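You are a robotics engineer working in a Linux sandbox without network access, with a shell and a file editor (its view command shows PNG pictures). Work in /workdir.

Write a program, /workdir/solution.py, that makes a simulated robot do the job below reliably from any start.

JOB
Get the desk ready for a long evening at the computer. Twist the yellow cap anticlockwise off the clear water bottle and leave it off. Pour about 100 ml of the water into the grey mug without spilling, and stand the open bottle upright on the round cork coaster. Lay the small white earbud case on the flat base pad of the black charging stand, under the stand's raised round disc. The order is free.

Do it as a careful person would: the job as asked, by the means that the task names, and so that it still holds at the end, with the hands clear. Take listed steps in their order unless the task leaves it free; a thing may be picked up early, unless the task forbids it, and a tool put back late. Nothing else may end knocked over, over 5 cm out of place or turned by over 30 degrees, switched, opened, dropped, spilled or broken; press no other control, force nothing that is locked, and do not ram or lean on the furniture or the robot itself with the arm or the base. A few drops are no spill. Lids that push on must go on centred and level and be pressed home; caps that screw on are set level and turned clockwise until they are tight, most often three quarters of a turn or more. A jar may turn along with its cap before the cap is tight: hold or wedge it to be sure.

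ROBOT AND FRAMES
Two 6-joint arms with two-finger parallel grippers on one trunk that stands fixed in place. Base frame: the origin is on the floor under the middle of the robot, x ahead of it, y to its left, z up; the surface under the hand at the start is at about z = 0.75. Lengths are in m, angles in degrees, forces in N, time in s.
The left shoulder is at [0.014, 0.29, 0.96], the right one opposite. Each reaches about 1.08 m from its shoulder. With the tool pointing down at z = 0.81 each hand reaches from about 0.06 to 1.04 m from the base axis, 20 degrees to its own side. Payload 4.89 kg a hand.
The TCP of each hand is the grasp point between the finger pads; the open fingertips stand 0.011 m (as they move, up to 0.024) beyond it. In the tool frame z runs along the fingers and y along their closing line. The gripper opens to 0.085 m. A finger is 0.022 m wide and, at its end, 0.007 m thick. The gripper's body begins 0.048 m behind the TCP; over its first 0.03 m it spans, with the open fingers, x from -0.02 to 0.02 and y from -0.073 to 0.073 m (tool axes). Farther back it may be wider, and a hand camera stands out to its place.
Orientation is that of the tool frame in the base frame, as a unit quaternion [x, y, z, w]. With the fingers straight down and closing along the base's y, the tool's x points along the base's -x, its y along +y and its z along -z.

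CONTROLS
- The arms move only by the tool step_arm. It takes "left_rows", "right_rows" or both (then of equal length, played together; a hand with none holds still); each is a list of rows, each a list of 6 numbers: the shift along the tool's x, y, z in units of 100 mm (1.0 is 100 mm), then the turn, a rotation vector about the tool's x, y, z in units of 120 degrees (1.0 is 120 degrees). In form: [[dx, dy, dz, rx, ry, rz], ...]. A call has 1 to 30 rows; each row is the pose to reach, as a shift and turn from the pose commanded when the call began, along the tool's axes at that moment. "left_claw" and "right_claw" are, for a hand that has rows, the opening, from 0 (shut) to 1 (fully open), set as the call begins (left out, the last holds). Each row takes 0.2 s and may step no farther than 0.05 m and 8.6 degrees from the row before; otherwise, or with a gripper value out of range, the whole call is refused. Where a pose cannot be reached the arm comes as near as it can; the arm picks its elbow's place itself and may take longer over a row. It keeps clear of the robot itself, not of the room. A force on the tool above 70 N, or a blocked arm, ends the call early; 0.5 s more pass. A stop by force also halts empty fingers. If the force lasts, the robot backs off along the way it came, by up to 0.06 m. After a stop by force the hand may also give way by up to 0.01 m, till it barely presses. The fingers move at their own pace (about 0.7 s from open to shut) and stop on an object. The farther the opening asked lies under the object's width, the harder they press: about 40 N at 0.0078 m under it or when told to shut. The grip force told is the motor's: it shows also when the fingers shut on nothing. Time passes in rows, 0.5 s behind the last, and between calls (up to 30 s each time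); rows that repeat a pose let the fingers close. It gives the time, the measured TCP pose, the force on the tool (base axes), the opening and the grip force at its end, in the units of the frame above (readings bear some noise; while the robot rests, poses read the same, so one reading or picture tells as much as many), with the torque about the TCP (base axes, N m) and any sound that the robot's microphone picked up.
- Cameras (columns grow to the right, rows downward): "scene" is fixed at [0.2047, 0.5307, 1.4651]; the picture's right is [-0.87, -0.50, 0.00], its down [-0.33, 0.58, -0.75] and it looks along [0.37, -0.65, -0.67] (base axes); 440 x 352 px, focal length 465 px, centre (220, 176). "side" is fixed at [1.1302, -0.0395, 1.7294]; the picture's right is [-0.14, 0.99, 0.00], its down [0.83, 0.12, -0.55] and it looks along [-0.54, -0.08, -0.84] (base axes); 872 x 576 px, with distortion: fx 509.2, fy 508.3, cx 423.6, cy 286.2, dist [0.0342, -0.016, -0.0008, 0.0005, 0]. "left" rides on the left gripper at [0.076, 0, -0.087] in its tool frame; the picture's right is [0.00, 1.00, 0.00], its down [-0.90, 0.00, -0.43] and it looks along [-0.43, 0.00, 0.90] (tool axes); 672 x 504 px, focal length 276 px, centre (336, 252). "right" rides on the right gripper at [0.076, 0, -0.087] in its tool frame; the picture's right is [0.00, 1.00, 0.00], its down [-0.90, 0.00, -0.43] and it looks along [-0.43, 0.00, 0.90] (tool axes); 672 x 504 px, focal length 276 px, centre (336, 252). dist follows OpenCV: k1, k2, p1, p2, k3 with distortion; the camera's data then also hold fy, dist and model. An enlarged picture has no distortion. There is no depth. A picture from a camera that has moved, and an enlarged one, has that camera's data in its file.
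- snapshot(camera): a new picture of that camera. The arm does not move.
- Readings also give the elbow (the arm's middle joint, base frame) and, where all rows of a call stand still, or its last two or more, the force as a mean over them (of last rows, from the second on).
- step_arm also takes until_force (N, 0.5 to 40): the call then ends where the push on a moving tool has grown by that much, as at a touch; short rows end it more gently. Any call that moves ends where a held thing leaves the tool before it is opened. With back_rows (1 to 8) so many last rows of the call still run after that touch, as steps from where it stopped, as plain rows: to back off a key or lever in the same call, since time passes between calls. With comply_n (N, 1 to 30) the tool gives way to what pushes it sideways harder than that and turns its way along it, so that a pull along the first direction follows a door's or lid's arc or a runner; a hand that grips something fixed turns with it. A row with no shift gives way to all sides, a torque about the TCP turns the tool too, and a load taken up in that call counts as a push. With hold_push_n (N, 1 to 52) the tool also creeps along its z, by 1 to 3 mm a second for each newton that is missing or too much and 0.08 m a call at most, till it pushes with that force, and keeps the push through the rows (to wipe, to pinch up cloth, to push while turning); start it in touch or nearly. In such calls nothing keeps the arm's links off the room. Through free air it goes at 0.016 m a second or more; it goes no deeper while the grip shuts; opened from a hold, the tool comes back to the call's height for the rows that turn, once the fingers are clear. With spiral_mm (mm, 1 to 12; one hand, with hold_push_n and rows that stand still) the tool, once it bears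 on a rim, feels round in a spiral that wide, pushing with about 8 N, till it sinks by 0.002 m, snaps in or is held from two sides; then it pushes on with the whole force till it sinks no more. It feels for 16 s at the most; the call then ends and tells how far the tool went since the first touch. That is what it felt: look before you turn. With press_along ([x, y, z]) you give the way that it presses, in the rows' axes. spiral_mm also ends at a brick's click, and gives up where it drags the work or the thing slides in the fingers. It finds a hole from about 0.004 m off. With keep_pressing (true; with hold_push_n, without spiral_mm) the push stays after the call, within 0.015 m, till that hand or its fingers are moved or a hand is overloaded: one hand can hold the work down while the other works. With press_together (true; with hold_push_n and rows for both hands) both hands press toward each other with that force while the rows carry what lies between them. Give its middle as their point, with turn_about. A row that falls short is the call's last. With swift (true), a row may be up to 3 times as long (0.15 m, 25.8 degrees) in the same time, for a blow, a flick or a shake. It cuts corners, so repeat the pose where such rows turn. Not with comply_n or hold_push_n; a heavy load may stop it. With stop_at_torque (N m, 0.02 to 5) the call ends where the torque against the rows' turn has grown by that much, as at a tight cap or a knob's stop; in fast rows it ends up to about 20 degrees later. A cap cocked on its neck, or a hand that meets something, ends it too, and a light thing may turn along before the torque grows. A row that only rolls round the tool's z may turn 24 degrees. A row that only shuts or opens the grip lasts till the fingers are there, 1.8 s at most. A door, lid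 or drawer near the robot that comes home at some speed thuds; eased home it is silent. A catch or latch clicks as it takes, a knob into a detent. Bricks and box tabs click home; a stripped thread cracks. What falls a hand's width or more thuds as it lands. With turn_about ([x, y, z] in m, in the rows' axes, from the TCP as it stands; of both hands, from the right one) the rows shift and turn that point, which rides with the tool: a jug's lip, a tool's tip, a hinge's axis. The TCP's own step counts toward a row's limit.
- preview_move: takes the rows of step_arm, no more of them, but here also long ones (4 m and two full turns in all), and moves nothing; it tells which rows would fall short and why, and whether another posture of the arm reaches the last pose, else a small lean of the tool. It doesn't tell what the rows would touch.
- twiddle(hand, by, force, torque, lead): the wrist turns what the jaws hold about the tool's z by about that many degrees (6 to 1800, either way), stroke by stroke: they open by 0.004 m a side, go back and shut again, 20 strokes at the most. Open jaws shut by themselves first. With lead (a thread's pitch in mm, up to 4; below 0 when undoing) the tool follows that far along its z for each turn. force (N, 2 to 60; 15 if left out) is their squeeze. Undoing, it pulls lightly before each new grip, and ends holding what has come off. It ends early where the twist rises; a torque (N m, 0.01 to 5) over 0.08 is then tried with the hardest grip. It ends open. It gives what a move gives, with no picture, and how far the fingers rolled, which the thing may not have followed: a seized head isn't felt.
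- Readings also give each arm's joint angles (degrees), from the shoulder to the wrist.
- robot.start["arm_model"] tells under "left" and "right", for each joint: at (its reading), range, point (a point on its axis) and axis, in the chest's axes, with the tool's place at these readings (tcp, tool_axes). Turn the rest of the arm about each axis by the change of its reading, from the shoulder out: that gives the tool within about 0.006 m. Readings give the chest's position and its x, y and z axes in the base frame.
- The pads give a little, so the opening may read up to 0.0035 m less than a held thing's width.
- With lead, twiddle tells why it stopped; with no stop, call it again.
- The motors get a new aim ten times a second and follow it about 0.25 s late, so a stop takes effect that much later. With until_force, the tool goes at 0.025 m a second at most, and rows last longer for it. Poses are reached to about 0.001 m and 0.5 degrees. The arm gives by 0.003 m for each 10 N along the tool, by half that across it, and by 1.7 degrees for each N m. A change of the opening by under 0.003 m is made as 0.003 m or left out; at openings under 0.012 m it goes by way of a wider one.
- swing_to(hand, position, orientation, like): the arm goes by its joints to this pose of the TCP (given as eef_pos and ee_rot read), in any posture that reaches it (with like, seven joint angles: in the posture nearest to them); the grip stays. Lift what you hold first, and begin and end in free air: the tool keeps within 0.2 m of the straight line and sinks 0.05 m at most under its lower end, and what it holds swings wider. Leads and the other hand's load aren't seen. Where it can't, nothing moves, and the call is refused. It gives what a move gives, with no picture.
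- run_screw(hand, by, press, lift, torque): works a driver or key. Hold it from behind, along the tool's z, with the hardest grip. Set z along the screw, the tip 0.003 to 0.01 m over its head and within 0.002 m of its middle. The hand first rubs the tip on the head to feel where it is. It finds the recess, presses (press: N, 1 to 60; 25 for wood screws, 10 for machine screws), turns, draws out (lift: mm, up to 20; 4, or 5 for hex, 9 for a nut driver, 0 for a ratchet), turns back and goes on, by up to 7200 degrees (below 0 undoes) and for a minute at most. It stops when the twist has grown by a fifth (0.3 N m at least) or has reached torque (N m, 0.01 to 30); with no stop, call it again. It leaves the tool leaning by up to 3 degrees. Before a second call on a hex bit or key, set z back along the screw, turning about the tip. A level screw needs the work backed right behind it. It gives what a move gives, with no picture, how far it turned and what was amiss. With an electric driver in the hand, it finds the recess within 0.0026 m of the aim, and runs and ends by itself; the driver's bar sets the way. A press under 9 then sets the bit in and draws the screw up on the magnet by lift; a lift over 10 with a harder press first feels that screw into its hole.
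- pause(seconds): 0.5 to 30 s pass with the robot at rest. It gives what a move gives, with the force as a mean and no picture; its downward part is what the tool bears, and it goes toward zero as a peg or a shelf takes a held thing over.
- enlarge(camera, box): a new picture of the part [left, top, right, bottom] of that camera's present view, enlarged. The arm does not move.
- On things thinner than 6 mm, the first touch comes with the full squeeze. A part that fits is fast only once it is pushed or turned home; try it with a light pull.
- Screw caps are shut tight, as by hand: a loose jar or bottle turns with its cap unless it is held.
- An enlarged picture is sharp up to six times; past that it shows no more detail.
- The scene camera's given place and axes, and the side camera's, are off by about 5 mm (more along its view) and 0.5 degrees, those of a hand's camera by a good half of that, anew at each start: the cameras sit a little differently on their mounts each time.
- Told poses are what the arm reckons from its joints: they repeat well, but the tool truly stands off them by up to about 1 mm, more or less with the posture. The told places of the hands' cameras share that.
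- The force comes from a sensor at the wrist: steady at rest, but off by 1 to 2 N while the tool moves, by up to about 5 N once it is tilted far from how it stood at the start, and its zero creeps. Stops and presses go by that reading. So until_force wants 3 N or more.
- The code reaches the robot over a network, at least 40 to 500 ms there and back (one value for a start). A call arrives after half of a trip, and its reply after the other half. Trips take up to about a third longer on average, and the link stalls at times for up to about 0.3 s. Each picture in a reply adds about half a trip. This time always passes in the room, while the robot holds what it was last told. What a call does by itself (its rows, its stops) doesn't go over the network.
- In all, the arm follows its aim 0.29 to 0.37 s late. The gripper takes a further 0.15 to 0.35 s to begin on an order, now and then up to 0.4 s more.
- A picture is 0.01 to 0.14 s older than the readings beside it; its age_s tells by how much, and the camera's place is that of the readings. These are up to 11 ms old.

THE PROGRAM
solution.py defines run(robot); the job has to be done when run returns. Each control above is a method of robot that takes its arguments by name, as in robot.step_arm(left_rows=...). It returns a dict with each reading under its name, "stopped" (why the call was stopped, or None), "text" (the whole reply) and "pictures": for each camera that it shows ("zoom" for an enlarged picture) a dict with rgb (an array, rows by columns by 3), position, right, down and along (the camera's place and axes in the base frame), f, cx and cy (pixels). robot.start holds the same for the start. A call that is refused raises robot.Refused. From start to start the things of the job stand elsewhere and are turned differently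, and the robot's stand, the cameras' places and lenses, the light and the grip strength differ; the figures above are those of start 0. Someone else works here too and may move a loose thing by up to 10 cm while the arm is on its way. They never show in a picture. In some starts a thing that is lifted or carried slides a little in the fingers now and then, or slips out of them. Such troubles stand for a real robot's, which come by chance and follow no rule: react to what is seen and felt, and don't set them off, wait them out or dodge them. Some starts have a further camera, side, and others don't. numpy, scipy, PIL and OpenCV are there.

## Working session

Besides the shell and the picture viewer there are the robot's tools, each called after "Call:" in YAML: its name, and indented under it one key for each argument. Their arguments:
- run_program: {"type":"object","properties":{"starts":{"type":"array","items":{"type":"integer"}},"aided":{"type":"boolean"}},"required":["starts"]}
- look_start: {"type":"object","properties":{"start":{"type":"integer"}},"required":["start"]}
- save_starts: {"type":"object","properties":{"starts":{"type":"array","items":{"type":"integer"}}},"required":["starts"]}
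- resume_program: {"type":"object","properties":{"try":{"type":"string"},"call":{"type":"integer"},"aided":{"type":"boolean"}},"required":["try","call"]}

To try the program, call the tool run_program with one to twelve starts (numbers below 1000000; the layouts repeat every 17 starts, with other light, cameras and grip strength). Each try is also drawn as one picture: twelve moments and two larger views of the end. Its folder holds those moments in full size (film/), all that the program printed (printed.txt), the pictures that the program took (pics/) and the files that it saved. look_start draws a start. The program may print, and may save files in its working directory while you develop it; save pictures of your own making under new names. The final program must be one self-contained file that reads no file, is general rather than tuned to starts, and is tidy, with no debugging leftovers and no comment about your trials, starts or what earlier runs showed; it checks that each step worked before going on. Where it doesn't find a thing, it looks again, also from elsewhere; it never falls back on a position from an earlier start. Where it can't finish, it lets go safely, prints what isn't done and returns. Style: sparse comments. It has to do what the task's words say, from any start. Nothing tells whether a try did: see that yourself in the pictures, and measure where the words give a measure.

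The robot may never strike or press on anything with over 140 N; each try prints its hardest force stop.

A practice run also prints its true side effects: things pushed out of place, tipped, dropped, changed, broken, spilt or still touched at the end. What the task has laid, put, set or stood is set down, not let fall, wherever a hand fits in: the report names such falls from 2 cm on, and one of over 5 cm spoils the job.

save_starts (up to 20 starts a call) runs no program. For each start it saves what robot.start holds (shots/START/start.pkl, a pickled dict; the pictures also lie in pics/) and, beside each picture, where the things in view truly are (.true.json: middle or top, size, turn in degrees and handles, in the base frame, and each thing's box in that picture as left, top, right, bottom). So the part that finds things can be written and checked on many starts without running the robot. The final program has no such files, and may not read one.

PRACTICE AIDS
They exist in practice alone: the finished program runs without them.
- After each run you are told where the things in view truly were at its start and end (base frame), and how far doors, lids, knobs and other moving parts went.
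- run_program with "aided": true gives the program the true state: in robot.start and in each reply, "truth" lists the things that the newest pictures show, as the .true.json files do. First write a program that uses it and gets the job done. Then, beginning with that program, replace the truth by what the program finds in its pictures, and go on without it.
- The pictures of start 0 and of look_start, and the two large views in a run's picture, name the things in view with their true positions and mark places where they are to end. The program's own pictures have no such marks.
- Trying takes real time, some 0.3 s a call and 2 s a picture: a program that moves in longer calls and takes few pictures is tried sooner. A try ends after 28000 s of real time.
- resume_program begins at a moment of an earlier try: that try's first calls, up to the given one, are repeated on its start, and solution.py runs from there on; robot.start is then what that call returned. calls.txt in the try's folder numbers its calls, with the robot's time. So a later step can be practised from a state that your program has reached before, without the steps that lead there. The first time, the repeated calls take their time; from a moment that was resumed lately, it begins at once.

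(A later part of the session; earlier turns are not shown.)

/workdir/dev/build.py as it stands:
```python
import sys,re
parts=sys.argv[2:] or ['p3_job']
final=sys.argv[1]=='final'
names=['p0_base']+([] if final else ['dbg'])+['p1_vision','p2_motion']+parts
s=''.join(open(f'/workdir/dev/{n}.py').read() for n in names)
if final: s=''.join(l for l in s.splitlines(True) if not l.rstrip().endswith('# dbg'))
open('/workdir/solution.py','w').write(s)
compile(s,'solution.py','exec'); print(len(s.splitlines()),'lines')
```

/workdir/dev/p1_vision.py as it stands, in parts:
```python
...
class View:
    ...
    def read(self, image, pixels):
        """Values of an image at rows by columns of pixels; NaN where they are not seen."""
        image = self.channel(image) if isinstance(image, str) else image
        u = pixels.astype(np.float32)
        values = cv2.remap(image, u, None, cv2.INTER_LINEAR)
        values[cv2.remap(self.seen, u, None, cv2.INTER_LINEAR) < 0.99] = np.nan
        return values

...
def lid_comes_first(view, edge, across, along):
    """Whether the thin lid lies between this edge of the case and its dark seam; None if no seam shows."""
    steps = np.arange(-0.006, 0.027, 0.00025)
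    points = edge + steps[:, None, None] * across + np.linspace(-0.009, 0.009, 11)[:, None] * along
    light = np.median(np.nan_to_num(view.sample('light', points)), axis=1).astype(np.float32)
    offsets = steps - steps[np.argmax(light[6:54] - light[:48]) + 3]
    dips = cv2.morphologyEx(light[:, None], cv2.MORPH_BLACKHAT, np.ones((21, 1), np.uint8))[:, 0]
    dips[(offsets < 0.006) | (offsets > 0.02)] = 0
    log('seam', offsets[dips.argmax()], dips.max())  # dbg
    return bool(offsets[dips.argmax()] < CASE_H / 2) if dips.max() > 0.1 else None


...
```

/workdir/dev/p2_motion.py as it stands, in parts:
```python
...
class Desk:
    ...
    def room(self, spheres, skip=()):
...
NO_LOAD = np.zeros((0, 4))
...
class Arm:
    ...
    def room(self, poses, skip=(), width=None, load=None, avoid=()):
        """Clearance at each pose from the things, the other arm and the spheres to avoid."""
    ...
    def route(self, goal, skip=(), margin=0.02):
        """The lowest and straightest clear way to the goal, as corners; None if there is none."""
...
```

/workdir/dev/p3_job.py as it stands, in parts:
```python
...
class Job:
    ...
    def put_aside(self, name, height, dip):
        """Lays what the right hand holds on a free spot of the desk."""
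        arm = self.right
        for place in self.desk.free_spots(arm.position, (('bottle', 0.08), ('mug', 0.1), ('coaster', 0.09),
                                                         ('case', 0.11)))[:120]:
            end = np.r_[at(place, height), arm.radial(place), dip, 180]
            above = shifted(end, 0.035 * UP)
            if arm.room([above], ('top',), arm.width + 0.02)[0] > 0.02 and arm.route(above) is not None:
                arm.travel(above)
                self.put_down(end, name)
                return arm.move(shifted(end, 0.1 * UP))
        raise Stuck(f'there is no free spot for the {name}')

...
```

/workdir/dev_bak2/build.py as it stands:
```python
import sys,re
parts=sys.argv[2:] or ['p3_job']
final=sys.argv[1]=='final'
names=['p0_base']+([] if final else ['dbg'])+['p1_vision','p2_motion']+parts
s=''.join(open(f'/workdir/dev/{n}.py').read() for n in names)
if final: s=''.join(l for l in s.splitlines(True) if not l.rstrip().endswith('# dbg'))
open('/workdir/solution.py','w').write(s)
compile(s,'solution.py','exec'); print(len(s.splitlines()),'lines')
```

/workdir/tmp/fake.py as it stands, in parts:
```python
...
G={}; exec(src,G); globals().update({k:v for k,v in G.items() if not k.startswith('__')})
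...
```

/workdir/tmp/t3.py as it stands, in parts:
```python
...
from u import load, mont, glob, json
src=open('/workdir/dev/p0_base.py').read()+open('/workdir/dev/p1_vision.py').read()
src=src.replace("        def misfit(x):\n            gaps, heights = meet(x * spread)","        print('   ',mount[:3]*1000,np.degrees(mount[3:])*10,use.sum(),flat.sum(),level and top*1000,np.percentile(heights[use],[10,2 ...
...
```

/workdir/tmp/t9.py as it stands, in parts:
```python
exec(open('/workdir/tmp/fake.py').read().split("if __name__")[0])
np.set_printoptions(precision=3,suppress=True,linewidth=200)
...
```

```bash
cd /workdir; cat dev/p2_motion.py; cat dev/dbg.py
```

```text
# ---------------------------------------------------------------- keeping clear

class Desk:
    """Where things stand. Bodies are tested against them as rows of spheres (x, y, z, radius)."""
    SIZES = {'bottle': (BOTTLE_R + 0.002, CAP_TOP), 'cap': (CAP_R + 0.002, CAP_H), 'mug': (MUG_R + 0.001, MUG_H),
             'coaster': (COASTER_R, COASTER_H), 'case': (0.034, CASE_H)}

    def __init__(self):
        self.places = {}
        self.handle = None
        self.clutter, self.front, self.layers = None, None, []

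    def set_clutter(self, clutter):
        """Takes things lying about to be no higher than they are wide, but for the lamp's broad foot on the left."""
        def wide(cells, grown):
            small, large = (cv2.getStructuringElement(cv2.MORPH_ELLIPSE, (n, n)) for n in (cells, grown))
            return cv2.dilate(cv2.erode(clutter.astype(np.uint8), small), large) & clutter

        left = grid(*MAP_AREA, MAP_STEP)[..., 1] > 0.2
        layers = ((0.013, wide(1, 1)), (0.026, wide(5, 9)), (0.042, wide(9, 17)), (0.42, wide(31, 11) & left))
        self.clutter = clutter
        self.layers = [(height, cv2.distanceTransform(1 - cells, cv2.DIST_L2, 5) * MAP_STEP - MAP_STEP / 2)
                       for height, cells in layers]

    def claim(self, name):
        """Takes a known thing's footprint out of the clutter."""
        place = self.places[name]
        u, v, _ = np.moveaxis(np.abs((grid(*MAP_AREA, MAP_STEP) - at(place)) @ spin(place[2])), -1, 0)
        if name == 'case':
            own = (u < CASE_L / 2 + 0.009) & (v < CASE_W / 2 + 0.009)
        else:
            own = np.hypot(u, v) < {'bottle': 0.05, 'coaster': 0.065}.get(name, 0.095)
        self.set_clutter(large_parts(self.clutter & ~own, 12) > 0)

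    def posts(self, skip):
        posts = [(*p[:2], *self.SIZES[name]) for name, p in self.places.items() if name not in (*skip, 'stand')]
        if 'stand' in self.places and 'stand' not in skip:
            stand = self.places['stand']
            posts += [(*(at(stand) + spin(stand[2]) @ [0.013, y, 0])[:2], 0.048, 0.165) for y in (-0.03, 0, 0.03)]
        if 'mug' in self.places and 'mug' not in skip:
            mug = at(self.places['mug'])
            if self.handle is None:
                posts.append((*mug[:2], 0.078, 0.084))
            else:
                posts += [(*(mug + r * heading(self.handle))[:2], 0.013, h) for r, h in ((0.05, 0.085), (0.066, 0.08))]
        return posts

    def room(self, spheres, skip=()):
        x, y, height, radius = (spheres - [0, 0, DESK, 0]).reshape(-1, 4).T
        gaps = [np.hypot(np.maximum(x - 0.16, 0), np.maximum(height - 0.05, 0))]
        if 'top' not in skip:
            gaps.append(height)
        if 'stand' in self.places and 'stand' not in skip:
            gaps.append(self.places['stand'][0] - x)
        for px, py, r, h in self.posts(skip):
            gaps.append(np.hypot(np.maximum(np.hypot(x - px, y - py) - r, 0), np.maximum(height - h, 0)))
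        if 'clutter' not in skip:
            for h, distance in self.layers:
                gaps.append(np.hypot(on_map(distance, x, y), np.maximum(height - h, 0)))
        return (np.min(gaps, axis=0) - radius).reshape(spheres.shape[:-1])

    def free_spots(self, near, keep_off=()):
        """Places on the bare desk top, roomy and near ones first."""
        spots = grid(*WORK_AREA, 0.02).reshape(-1, 3)
        room = self.room(np.c_[spots, np.zeros(len(spots))], ('top',))
        room = np.minimum(room, spots[:, 0] - self.front - 0.02)
        for name, distance in keep_off:
            if name in self.places:
                room = np.minimum(room, np.linalg.norm(spots - at(self.places[name]), axis=1) - distance)
        score = np.minimum(room, 0.07) - 0.12 * np.linalg.norm(spots - at(near), axis=1)
        return [spots[k] for k in np.argsort(-score) if room[k] > 0.035]


def gripper_spheres(width):
    tip = np.interp(width, [0.03, 0.058, 0.085], [0.0235, 0.02, 0.014])
    y = width / 2
    span = min(y + 0.04, 0.075)
    finger = [(x, y + 0.0035, tip - z, 0.004) for x in (-0.007, 0.007) for z in (0.004, 0.012, 0.02, 0.03)]
    finger += [(0, y + 0.012, -0.022, 0.014), (0, span - 0.019, -0.042, 0.019), (0, span - 0.021, -0.065, 0.022),
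               (0, 0.02, -0.07, 0.022), (0, 0.03, -0.095, 0.03)]
    body = [(0.083, 0, -0.095, 0.018), (0.055, 0, -0.1, 0.018), (-0.04, 0, -0.098, 0.024),
            (0, 0, -0.12, 0.04), (0, 0, -0.16, 0.04), (0, 0, -0.2, 0.042)]
    return np.vstack([finger, np.array(finger) * [1, -1, 1, 1], body])


def bottle_spheres(grip_height):
    """The bottle in the left tool's frame, with room under its foot for a slide."""
    sizes = [(h, 0.032) for h in (0.032, 0.055, 0.08, 0.105, 0.125)] + [(0.155, 0.025), (0.18, 0.018), (0.2, 0.017)]
    foot = [(h - grip_height, y, z, 0.008) for y, z, _ in circle(0.025, 8)[0] for h in (-0.002, 0.008)]
    return np.array([(h - grip_height, 0, 0, r) for h, r in sizes] + foot)


# ---------------------------------------------------------------- arms
# A pose is (x, y, z, yaw, dip, roll), the angles as aim() takes them.

UPPER, FORE, OFFSET, WRIST, HAND = 0.425, 0.392, 0.134, 0.1, 0.242
SHOULDER = np.array([0.06, -0.42, 0.96])
LIMITS = np.array([[-150, 150], [-80, 105], [14, 155], [-60, 265], [-150, 150], [-176, 176]])
OPEN = 0.085
NO_LOAD = np.zeros((0, 4))


def reach(position, axes, flip):
    """Joint angles and link spheres of the right arm at a tool pose; None where it is out of reach."""
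    z = axes[:, 2]
    centre = position - HAND * z - SHOULDER
    radius = math.hypot(*centre[:2])
    if radius <= OFFSET:
        return None
    pan = bearing(centre) - math.degrees(math.asin(OFFSET / radius))
    out, side = heading(pan), heading(pan + 90)
    bend = flip * math.acos(np.clip(z @ side, -1, 1))
    pitch = math.atan2(-flip * z @ out, -flip * z[2])
    link = out * math.cos(pitch) - UP * math.sin(pitch)
    far, high = (centre - WRIST * link) @ out, (centre - WRIST * link)[2]
    cosine = (far ** 2 + high ** 2 - UPPER ** 2 - FORE ** 2) / (2 * UPPER * FORE)
    if abs(cosine) > 1:
        return None
    elbow = math.acos(cosine)
    lift = math.atan2(far, high) - math.atan2(FORE * math.sin(elbow), UPPER + FORE * cosine)
    roll = math.atan2(axes[:, 1] @ link, -axes[:, 0] @ link)
    joints = np.r_[pan, np.degrees([lift, elbow, lift + elbow - pitch, bend, roll])]
    joints[3] = wrap(joints[3] - 104) + 104
    if (joints < LIMITS[:, 0]).any() or (joints > LIMITS[:, 1]).any():
        return None
    knee, wrist = UPPER * (out * math.sin(lift) + UP * math.cos(lift)), out * far + UP * high
    points = np.vstack([np.linspace(0, knee, 5) + 0.138 * side, np.linspace(knee, wrist, 8),
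                        wrist + np.outer([0.07, 0.14], side), centre - np.outer([0.125, 0.05, 0], link),
                        centre - 0.02 * z])
    return joints, np.c_[points + SHOULDER, [0.065] * 6 + [0.05] * 7 + [0.045] * 6]


def line(corners, step=0.025, turn=7.0):
    """Poses along straight lines through the corners, without the first."""
    poses = []
    for a, b in zip(corners, corners[1:]):
        count = math.ceil(max(np.linalg.norm((b - a)[:3]) / step, np.abs((b - a)[3:]).sum() / turn) - 1e-6)
        poses += [a + (b - a) * (k + 1) / count for k in range(count)]
    return poses or [corners[-1]]


def shifted(pose, shift):
    return pose + np.r_[shift, 0, 0, 0]


class Arm:
    def __init__(self, robot, desk, side):
        self.robot, self.desk, self.side = robot, desk, side
        self.mirror = np.array([1, -1 if side == 'left' else 1, 1])
        self.flip, self.load, self.other = 1, NO_LOAD, None
        self.note(robot.start)
        yaw = wrap(bearing(self.axes[:, 1]) - 90)
        self.pose = np.r_[self.position, (yaw - 180, 90, 0) if side == 'left' else (yaw, 90, 180)]

    def note(self, reply):
        self.position = np.array(reply[self.side + '_eef_pos'])
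        self.axes = Rotation.from_quat(reply[self.side + '_ee_rot']).as_matrix()
        self.width = reply[self.side + '_width']
        self.force = np.array(reply[self.side + '_contact_force'])
        self.angles = reply[self.side + '_joint angles']
        return reply

    def tilted(self):
        """The measured angle between the tool's x and the vertical."""
        return math.degrees(math.atan2(math.hypot(*self.axes[:2, 0]), self.axes[2, 0]))

    def radial(self, point):
        return bearing(np.asarray(point)[:2] - (SHOULDER * self.mirror)[:2])

    def solve(self, pose, flip=None):
        return reach(pose[:3] * self.mirror, aim(*pose[3:]) * np.outer(self.mirror, self.mirror), flip or self.flip)

    def bodies(self, poses, width=None, load=None):
        """The arm's spheres at each pose; None if one is out of reach."""
        hand = np.vstack([gripper_spheres(width or self.width), self.load if load is None else load])
        bodies = []
        for pose in poses:
            solved = self.solve(pose)
            if solved is None:
                return None
            bodies.append(np.vstack([np.c_[hand[:, :3] @ aim(*pose[3:]).T + pose[:3], hand[:, 3]],
                                     solved[1] * np.r_[self.mirror, 1]]))
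        return np.array(bodies)

    def room(self, poses, skip=(), width=None, load=None, avoid=()):
        """Clearance at each pose from the things, the other arm and the spheres to avoid."""
        bodies = self.bodies(poses, width, load)
        if bodies is None:
            return np.full(len(poses), -1.0)
        room = self.desk.room(bodies, skip)
        for spheres in (*avoid, None if 'arm' in skip else self.other.bodies([self.other.pose])):
            if spheres is not None:
                room = np.minimum(room, between(bodies, spheres) - 0.01)
        return room.min(1)

    def route(self, goal, skip=(), margin=0.02):
        """The lowest and straightest clear way to the goal, as corners; None if there is none."""
        start = self.pose
        if self.room([goal], skip)[0] <= 0:
            return None
        aside = heading(bearing(goal - start) + 90)
        ways, climb = [(0, [start, goal])], 6 if len(self.load) else 2
        for lift in (0, 0.015, 0.03, 0.05, 0.07, 0.1, 0.14, 0.19, 0.25, 0.32, 0.4):
            a, b = (np.r_[p[:2], max(start[2], goal[2]) + lift, p[3:]] for p in (start, goal))
            for swerve in (0, 0.05, -0.05, 0.1, -0.1, 0.17, -0.17):
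                ways.append((climb * lift + abs(swerve), [start, a, shifted((a + b) / 2, swerve * aside), b, goal]))
        for _, corners in sorted(ways, key=lambda way: way[0]):
            poses = np.array([start] + line(corners))
            room = self.room(poses, skip)
            need = [room[k] + 0.15 * np.linalg.norm((poses - poses[k])[:, :3], axis=1) for k in (0, -1)]
            if room.min() > -0.5 and (room > np.minimum(np.minimum(*need), margin) - 0.001).all():
                return corners
        return None

    def travel(self, goal, skip=(), margin=0.02, step=0.035):
        corners = self.route(goal, skip, margin)
        if corners is None:
            raise Stuck(f'no clear way for the {self.side} hand')
        self.follow(line(corners, step))

    def move(self, goal, step=0.02):
        self.follow(line([self.pose, goal], step))

    def follow(self, poses, **options):
        """Goes through the poses. With until_force, tells whether something was touched."""
        for k in range(0, len(poses), 29):
            part = poses[k:k + 29]
            rows = [np.r_[self.axes.T @ (p[:3] - self.position) * 10,
                          Rotation.from_matrix(self.axes.T @ aim(*p[3:])).as_rotvec(degrees=True) / 120].tolist()
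                    for p in part + part[-1:]]
            reply = self.note(self.robot.step_arm(**{self.side + '_rows': rows}, **options))
            misses = [np.linalg.norm(p[:3] - self.position) + 0.05 * np.linalg.norm(aim(*p[3:]) - self.axes)
                      for p in [self.pose] + part]
            if reply['stopped'] or misses[-1] > 0.01:
                self.pose = np.r_[self.position, ([self.pose] + part)[int(np.argmin(misses))][3:]]
                log('stopped', self.side, reply['stopped'], self.pose, part[-1], self.force, self.width)  # dbg
                if options and 'force' in (reply['stopped'] or ''):
                    return True
                raise Stuck(f"the {self.side} hand stopped: {reply['stopped'] or 'it fell short'}")
            self.pose = part[-1]
        return False

    def feel(self, goal, force=4.0, step=0.002):
        """Moves gently to the goal; true if a touch, felt twice at the same place, ends the move."""
        last = None
        for _ in range(6):
            if not self.follow(line([self.pose, goal], step), until_force=force):
                return False
            if last is not None and np.linalg.norm(self.position - last) < 0.0015:
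                break
            last = self.position
        return True

    def grip(self, width):
        self.note(self.robot.step_arm(**{self.side + '_rows': [[0.0] * 6], self.side + '_claw': min(width / OPEN, 1.0)}))
        return self.width

    def rest(self, seconds):
        self.note(self.robot.pause(seconds=seconds))

    def swing(self, goal, flip):
        joints = self.solve(goal, flip)[0].tolist()
        self.note(self.robot.swing_to(hand=self.side, position=goal[:3].tolist(), like=joints[:2] + [0.0] + joints[2:],
                                      orientation=Rotation.from_matrix(aim(*goal[3:])).as_quat().tolist()))
        self.pose, self.flip = goal, 1 if self.angles[5] > 0 else -1


def between(these, those):
    """For each of these spheres, the gap to the nearest of those."""
    a, b = these.reshape(-1, 4), those.reshape(-1, 4)
    return ((cdist(a[:, :3], b[:, :3]) - b[:, 3]).min(1) - a[:, 3]).reshape(these.shape[:-1])


np.set_printoptions(precision=4, suppress=True, linewidth=200)
LOG = open('log.txt', 'a')
def log(*a):
    print(*[round(x, 4) if isinstance(x, float) else x for x in a], file=LOG, flush=True)
```

```bash
cd /workdir/tmp; cat fake.py; cat extra.py; cat s.py
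```

```text
import sys,os,json,glob,pickle,time,collections
sys.path.insert(0,'/workdir/tmp'); os.chdir('/workdir/tmp')
src=open('/workdir/solution.py').read()
G={}; exec(src,G); globals().update({k:v for k,v in G.items() if not k.startswith('__')})
def layout(n):
    T={}
    for s in (n,n+17):
      for f in glob.glob(f'/workdir/shots/{s}/pics/*.true.json'):
        d=json.load(open(f)); d=d['things'] if isinstance(d,dict) else d
        for t in d: T[t['name']+('_top' if 'top' in t else '')]=t
    m=T['mug']
    return dict(bottle=np.r_[T['water bottle']['centre'][:2],0],mug=np.r_[(np.array(m['centre'])-0.019*heading(m['yaw']))[:2],0],handle=m['yaw'],coaster=np.r_[T['coaster_top']['top'][:2],0],case=np.r_[T['earbud case']['centre'][:2],wrap(T['earbud case']['yaw'],180)],stand=np.r_[T['charging stand base pad_top']['top'][:2],11])
if not os.path.exists('clutter.pkl'):
    import t2
    V,tr,T=t2.getrun('/workdir/runs/009_start34'); d=Desk(); c,fr=clutter_map(V); d.set_clutter(c)
    for n in ('bottle','mug','coaster','case'): d.places[n]=tr[n]; d.claim(n)
    pickle.dump((d.clutter,fr),open('clutter.pkl','wb'))
C0,F0=pickle.load(open('clutter.pkl','rb'))
def clutter_for(L):
    dx,dy=L['stand'][0]-0.947,L['stand'][1]+0.074
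    M=np.float32([[1,0,dy/MAP_STEP],[0,1,dx/MAP_STEP]])
    return cv2.warpAffine(C0.astype(np.uint8),M,C0.shape[::-1],flags=cv2.INTER_NEAREST)>0,F0+dx
def randomlayout(rng):
    L=layout(int(rng.integers(17))); c,fr=clutter_for(L); D=cv2.distanceTransform((~c).astype(np.uint8),cv2.DIST_L2,5)*MAP_STEP
    R=dict(bottle=.035,mug=.05,coaster=.052,case=.038)
    while True:
        N=dict(L); N['handle']=rng.uniform(-180,180)
        for n in R:
            a=rng.uniform(0,360); N[n]=L[n]+rng.uniform(0,0.1)*heading(a)
        N['case'][2]=rng.uniform(-90,90)
        H=at(N['mug'])+0.06*heading(N['handle'])
        if all(on_map(D,N[n][0],N[n][1])>R[n]+0.004 and N[n][0]>fr+R[n]-0.012 for n in R) and all(apart(N[a],N[b])>R[a]+R[b]+0.012 for a in R for b in R if a<b) and all(apart(H,N[n])>R[n]+0.028 for n in R if n!='mug') and apart(N['case'],N['stand'])>0.12: return N
class Refused(Exception): pass
class Fake:
    Refused=Refused
    def __init__(s,L,n=0):
        s.L=L; st=pickle.load(open(f'/workdir/shots/{n}/start.pkl','rb')); s.s={k:v for k,v in st.items() if k!='pictures'}; s.start=dict(st); s.held={}; s.t=0; s.ml=0; s.v=380; s.job=None; s.carry=collections.defaultdict(float)
    def rep(s,**k):
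        for side,arm in (('left',s.job.left),('right',s.job.right)):
            p=np.array(s.s[side+'_eef_pos']); R=Rotation.from_quat(s.s[side+'_ee_rot']).as_matrix()
            r=reach(p*arm.mirror,R*np.outer(arm.mirror,arm.mirror),s.flip if side=='left' else 1)
            if r is not None: q=r[0].tolist(); s.s[side+'_joint angles']=q[:2]+[0]+q[2:]
        return dict(s.s,**dict(dict(stopped=None,text=''),**k))
    flip=1
    def step_arm(s,until_force=None,**k):
        side='left' if 'left_rows' in k else 'right'; rows=np.array(k[side+'_rows']); assert len(rows)<=30
        d=np.diff(np.vstack([np.zeros(6),rows]),axis=0); assert np.linalg.norm(d[:,:3],axis=1).max()<=0.5,'long row'
        Rs=Rotation.from_rotvec(np.vstack([np.zeros(3),rows[:,3:]])*120,degrees=True); assert np.degrees((Rs[:-1].inv()*Rs[1:]).magnitude()).max()<=8.6,'fast turn'
        s.t+=0.2*len(rows)+0.8
        p=np.array(s.s[side+'_eef_pos']); R=Rotation.from_quat(s.s[side+'_ee_rot'])
        if side in s.held: s.carry[s.held[side][0]]=max(s.carry[s.held[side][0]],(p+R.apply(rows[:,:3]/10))[:,2].max())
        p=p+R.apply(rows[-1,:3]/10); R=R*Rs[-1]; stopped=None
        if side in s.held and until_force:
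            n=s.held[side][0]; z={'case':.7755+0.017*(apart(p,s.L['stand'])<0.03),'cap':.776,'bottle':.84+.006*(apart(p,s.L['coaster'])<0.03)}[n]
            if p[2]<z-0.001: p[2]=z; stopped='the force on the tool changed'
        s.s[side+'_eef_pos']=p.tolist(); s.s[side+'_ee_rot']=R.as_quat().tolist(); M=R.as_matrix()
        if side+'_claw' in k:
            w=k[side+'_claw']*0.085
            if w==0 and side not in s.held:
                n='bottle' if side=='left' else 'case'
                if apart(p,s.L[n])<0.01: s.held[side]=(n,s.L[n][2]-bearing(M[:,1]),0.061 if side=='left' else (0.056 if abs(wrap(s.L[n][2]-bearing(M[:,1]),180))<45 else 0.043))
            if side in s.held:
                if w>s.held[side][2]:
                    n,a,_=s.held.pop(side); s.L[n]=np.r_[p[:2],wrap(a+bearing(M[:,1]),180)]
                else: w=s.held[side][2]
            s.s[side+'_width']=w
        if side=='left' and side in s.held:
            s.L['bottle']=np.r_[p[:2],0]
            h=np.interp(np.degrees(np.arccos(np.clip(M[2,0],-1,1))),HOLDS_TILT,HOLDS_ML)
            if h<s.v: s.ml+=s.v-h; s.v=h
        return s.rep(stopped=stopped)
    def pause(s,seconds): s.t+=seconds; return s.rep()
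    def swing_to(s,hand,position,orientation,like): s.s[hand+'_eef_pos']=position; s.s[hand+'_ee_rot']=orientation; s.flip=-1; return s.rep()
    def twiddle(s,**k):
        s.held['right']=('cap',0,0.031); s.s['right_width']=0.031
        s.s['right_ee_rot']=(Rotation.from_quat(s.s['right_ee_rot'])*Rotation.from_rotvec([0,0,-170],degrees=True)).as_quat().tolist()
        return s.rep(text='it has come off')
    def snapshot(s,camera): return {'pictures':{camera:None}}
    def enlarge(s,camera,box): return {'pictures':{'zoom':None}}
def play(L,n=0,verbose=False):
    L={k:np.copy(v) for k,v in L.items()}; r=Fake(L,n); out=[]; lines=[]
    G['log']=lambda *a: lines.append(' '.join(str(x) for x in a))
    G['print']=lambda *a: out.append(' '.join(map(str,a)))
    G['View']=lambda *a: 'view'; G['calibrate']=lambda p: 0; G['desk_tint']=lambda p: 0
    G['clutter_map']=lambda v: clutter_for(L)
    key=lambda n: {'puck':'stand','neck':'bottle','case on edge':'case'}.get(n,n)
    G['candidates']=lambda v,n: [np.r_[L[key(n)],1]]
    G['spot']=lambda v,n,near=None,*a,**k: [np.r_[1,L[key(n)]]]
    G['measure']=lambda v,n,near,radius=0.15,*a,**k: L[key(n)].copy() if key(n) in L and apart(L[key(n)],near)<radius else None
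    G['case_shows']=lambda *a: True; G['upside_down']=lambda *a: False; G['measure_stand']=lambda *a: L['stand'].copy(); G['water_in']=lambda *a: r.ml; G['handle_bearing']=lambda *a: float(L['handle'])
    for k,v in EXTRA.items(): G[k]=v(L,r)
    class J(Job):
        def __init__(s,robot): super().__init__(robot); robot.job=s
    G['Job']=J
    t=time.time(); G['run'](r)
    if verbose: print('\n'.join(l for l in lines if not l.startswith(('glance','water','weight','stopped'))))
    ok=apart(L['case'],L['stand'])<0.008 and apart(L['bottle'],L['coaster'])<0.005 and 90<r.ml<110
    return ok,f"{'ok ' if ok else 'BAD'} sim {r.t:.0f}s cpu {time.time()-t:.0f}s regrasp {sum('upright' in l for l in lines)} carry { {k:round(float(v)-0.75,2) for k,v in r.carry.items()} } {(out,[l for l in lines if l.startswith('trouble')]) if not ok or any(l.startswith('trouble') for l in lines) else ''}"
EXTRA={}
if os.path.exists('extra.py'): exec(open('extra.py').read())
if __name__=='__main__':
    a=sys.argv[1]
    if a=='all':
        for n in range(int(sys.argv[2]),17,2): print(n,play(layout(n),n)[1],flush=True)
    elif a=='rand':
        bad=0
        for k in range(int(sys.argv[2]),int(sys.argv[3])):
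            L=randomlayout(np.random.default_rng(k)); ok,t=play(L,k%17); bad+=not ok
            if not ok: print(k,t,{n:np.round(v,3).tolist() for n,v in L.items()},flush=True)
        print('bad',bad)
    elif a=='r': k=int(sys.argv[2]); print(play(randomlayout(np.random.default_rng(k)),k%17,True)[1])
    else: print(play(layout(int(a)),int(a),True)[1])
EXTRA['cap_is_on']=lambda L,r: (lambda v,b: 'cap' not in L)
EXTRA['case_at_stand']=lambda L,r: (lambda v,st: L['case'] if apart(L['case'],st)<0.1 else None)
import sys,glob,re
for R in sorted(sum([glob.glob('/workdir/runs/'+a) for a in sys.argv[1:]],[])):
    L=open(R+'/log.txt').read().splitlines()
    w=[l.split()[1:3] for l in L if l.startswith('water ')]
    print(R.split('/')[-1],' '.join(f"{abs(float(a)):.1f}:{b if b=='None' else round(float(b))}" for a,b in w))
    for l in L:
        if l.startswith('stopped') and 'force on the tool changed' in l: continue
        if l.startswith(('trouble','stopped','no touch','case not','case width')) or (l.startswith('glance') and l.endswith('None')): print('    ',l[:330])
        elif l.startswith('glance'):
            v=[float(x) for x in re.findall(r'-?\d+\.\d*',l)]
            if l.split()[1]!='stand' and ((v[0]-v[2])**2+(v[1]-v[3])**2)**.5>0.02: print('    ',l)
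    print('    ',[l.split()[2] for l in L if l.startswith('cap top')],[re.findall(r'-?\d+\.\d*',l)[2] for l in L if l.startswith(('put','stood'))])
```

```bash
cd /workdir; cp -r dev dev_bak3; python3 - <<'E'
import re
p='dev/p1_vision.py'; s=open(p).read()
s=s.replace("if dips.max() > 0.1 else None","if dips.max() > 0.25 else None"); open(p,'w').write(s)
p='dev/p3_job.py'; s=open(p).read()
old="""            if arm.room([above], ('top',), arm.width + 0.02)[0] > 0.02 and arm.route(above) is not None:
"""
new="""            if arm.room([end], ('top',), arm.width + 0.02, NO_LOAD)[0] > 0.015 and arm.route(above) is not None:
"""
assert old in s; s=s.replace(old,new); open(p,'w').write(s)
p='tmp/fake.py'; s=open(p).read()
s=s.replace("G['upside_down']=lambda *a: False;","G['lid_is_down']=lambda *a: False; G['label_edge']=lambda *a: 0.02; G['lid_side']=lambda *a: None;")
s=s.replace("G['measure']=lambda v,n,near,radius=0.15,*a,**k: L[key(n)].copy() if key(n) in L and","G['measure']=lambda v,n,near,radius=0.15,*a,**k: L[key(n)].copy() if n!='case on edge' and key(n) in L and")
open(p,'w').write(s)
E
python3 dev/build.py dev; cd tmp; (timeout 550 python3 fake.py all 0 > f0.txt 2>&1 &  timeout 550 python3 fake.py all 1 > f1.txt 2>&1; wait); cat f0.txt f1.txt
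```

```text
1468 lines
0 ok  sim 234s cpu 2s regrasp 0 carry {'cap': 0.25, 'bottle': 0.16, 'case': 0.07} 
2 ok  sim 240s cpu 2s regrasp 0 carry {'cap': 0.25, 'bottle': 0.16, 'case': 0.08} 
4 ok  sim 241s cpu 4s regrasp 0 carry {'cap': 0.25, 'bottle': 0.16, 'case': 0.08} 
6 ok  sim 245s cpu 3s regrasp 0 carry {'cap': 0.25, 'bottle': 0.16, 'case': 0.08} 
8 ok  sim 227s cpu 2s regrasp 0 carry {'cap': 0.25, 'bottle': 0.16, 'case': 0.08} 
10 ok  sim 247s cpu 3s regrasp 0 carry {'cap': 0.25, 'bottle': 0.16, 'case': 0.08} 
12 ok  sim 241s cpu 4s regrasp 0 carry {'cap': 0.25, 'bottle': 0.16, 'case': 0.08} 
14 ok  sim 241s cpu 3s regrasp 0 carry {'cap': 0.25, 'bottle': 0.16, 'case': 0.08} 
16 ok  sim 262s cpu 3s regrasp 1 carry {'cap': 0.25, 'bottle': 0.16, 'case': 0.08} 
1 ok  sim 261s cpu 4s regrasp 1 carry {'cap': 0.25, 'bottle': 0.16, 'case': 0.08} 
3 ok  sim 258s cpu 3s regrasp 1 carry {'cap': 0.25, 'bottle': 0.16, 'case': 0.08} 
5 ok  sim 254s cpu 4s regrasp 1 carry {'cap': 0.25, 'bottle': 0.16, 'case': 0.08} 
7 ok  sim 234s cpu 3s regrasp 0 carry {'cap': 0.25, 'bottle': 0.17, 'case': 0.08} 
9 ok  sim 221s cpu 2s regrasp 0 carry {'cap': 0.25, 'bottle': 0.16, 'case': 0.08} 
11 ok  sim 267s cpu 3s regrasp 1 carry {'cap': 0.25, 'bottle': 0.16, 'case': 0.08} 
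13 ok  sim 270s cpu 4s regrasp 1 carry {'cap': 0.25, 'bottle': 0.16, 'case': 0.08} 
15 ok  sim 238s cpu 3s regrasp 0 carry {'cap': 0.25, 'bottle': 0.16, 'case': 0.08} 
```

```bash
cd /workdir/tmp; (timeout 560 python3 fake.py rand 0 60 > f0.txt 2>&1 &  timeout 560 python3 fake.py rand 60 120 > f1.txt 2>&1; wait); cut -c1-600 f0.txt f1.txt
```

```text
bad 0
bad 0
```

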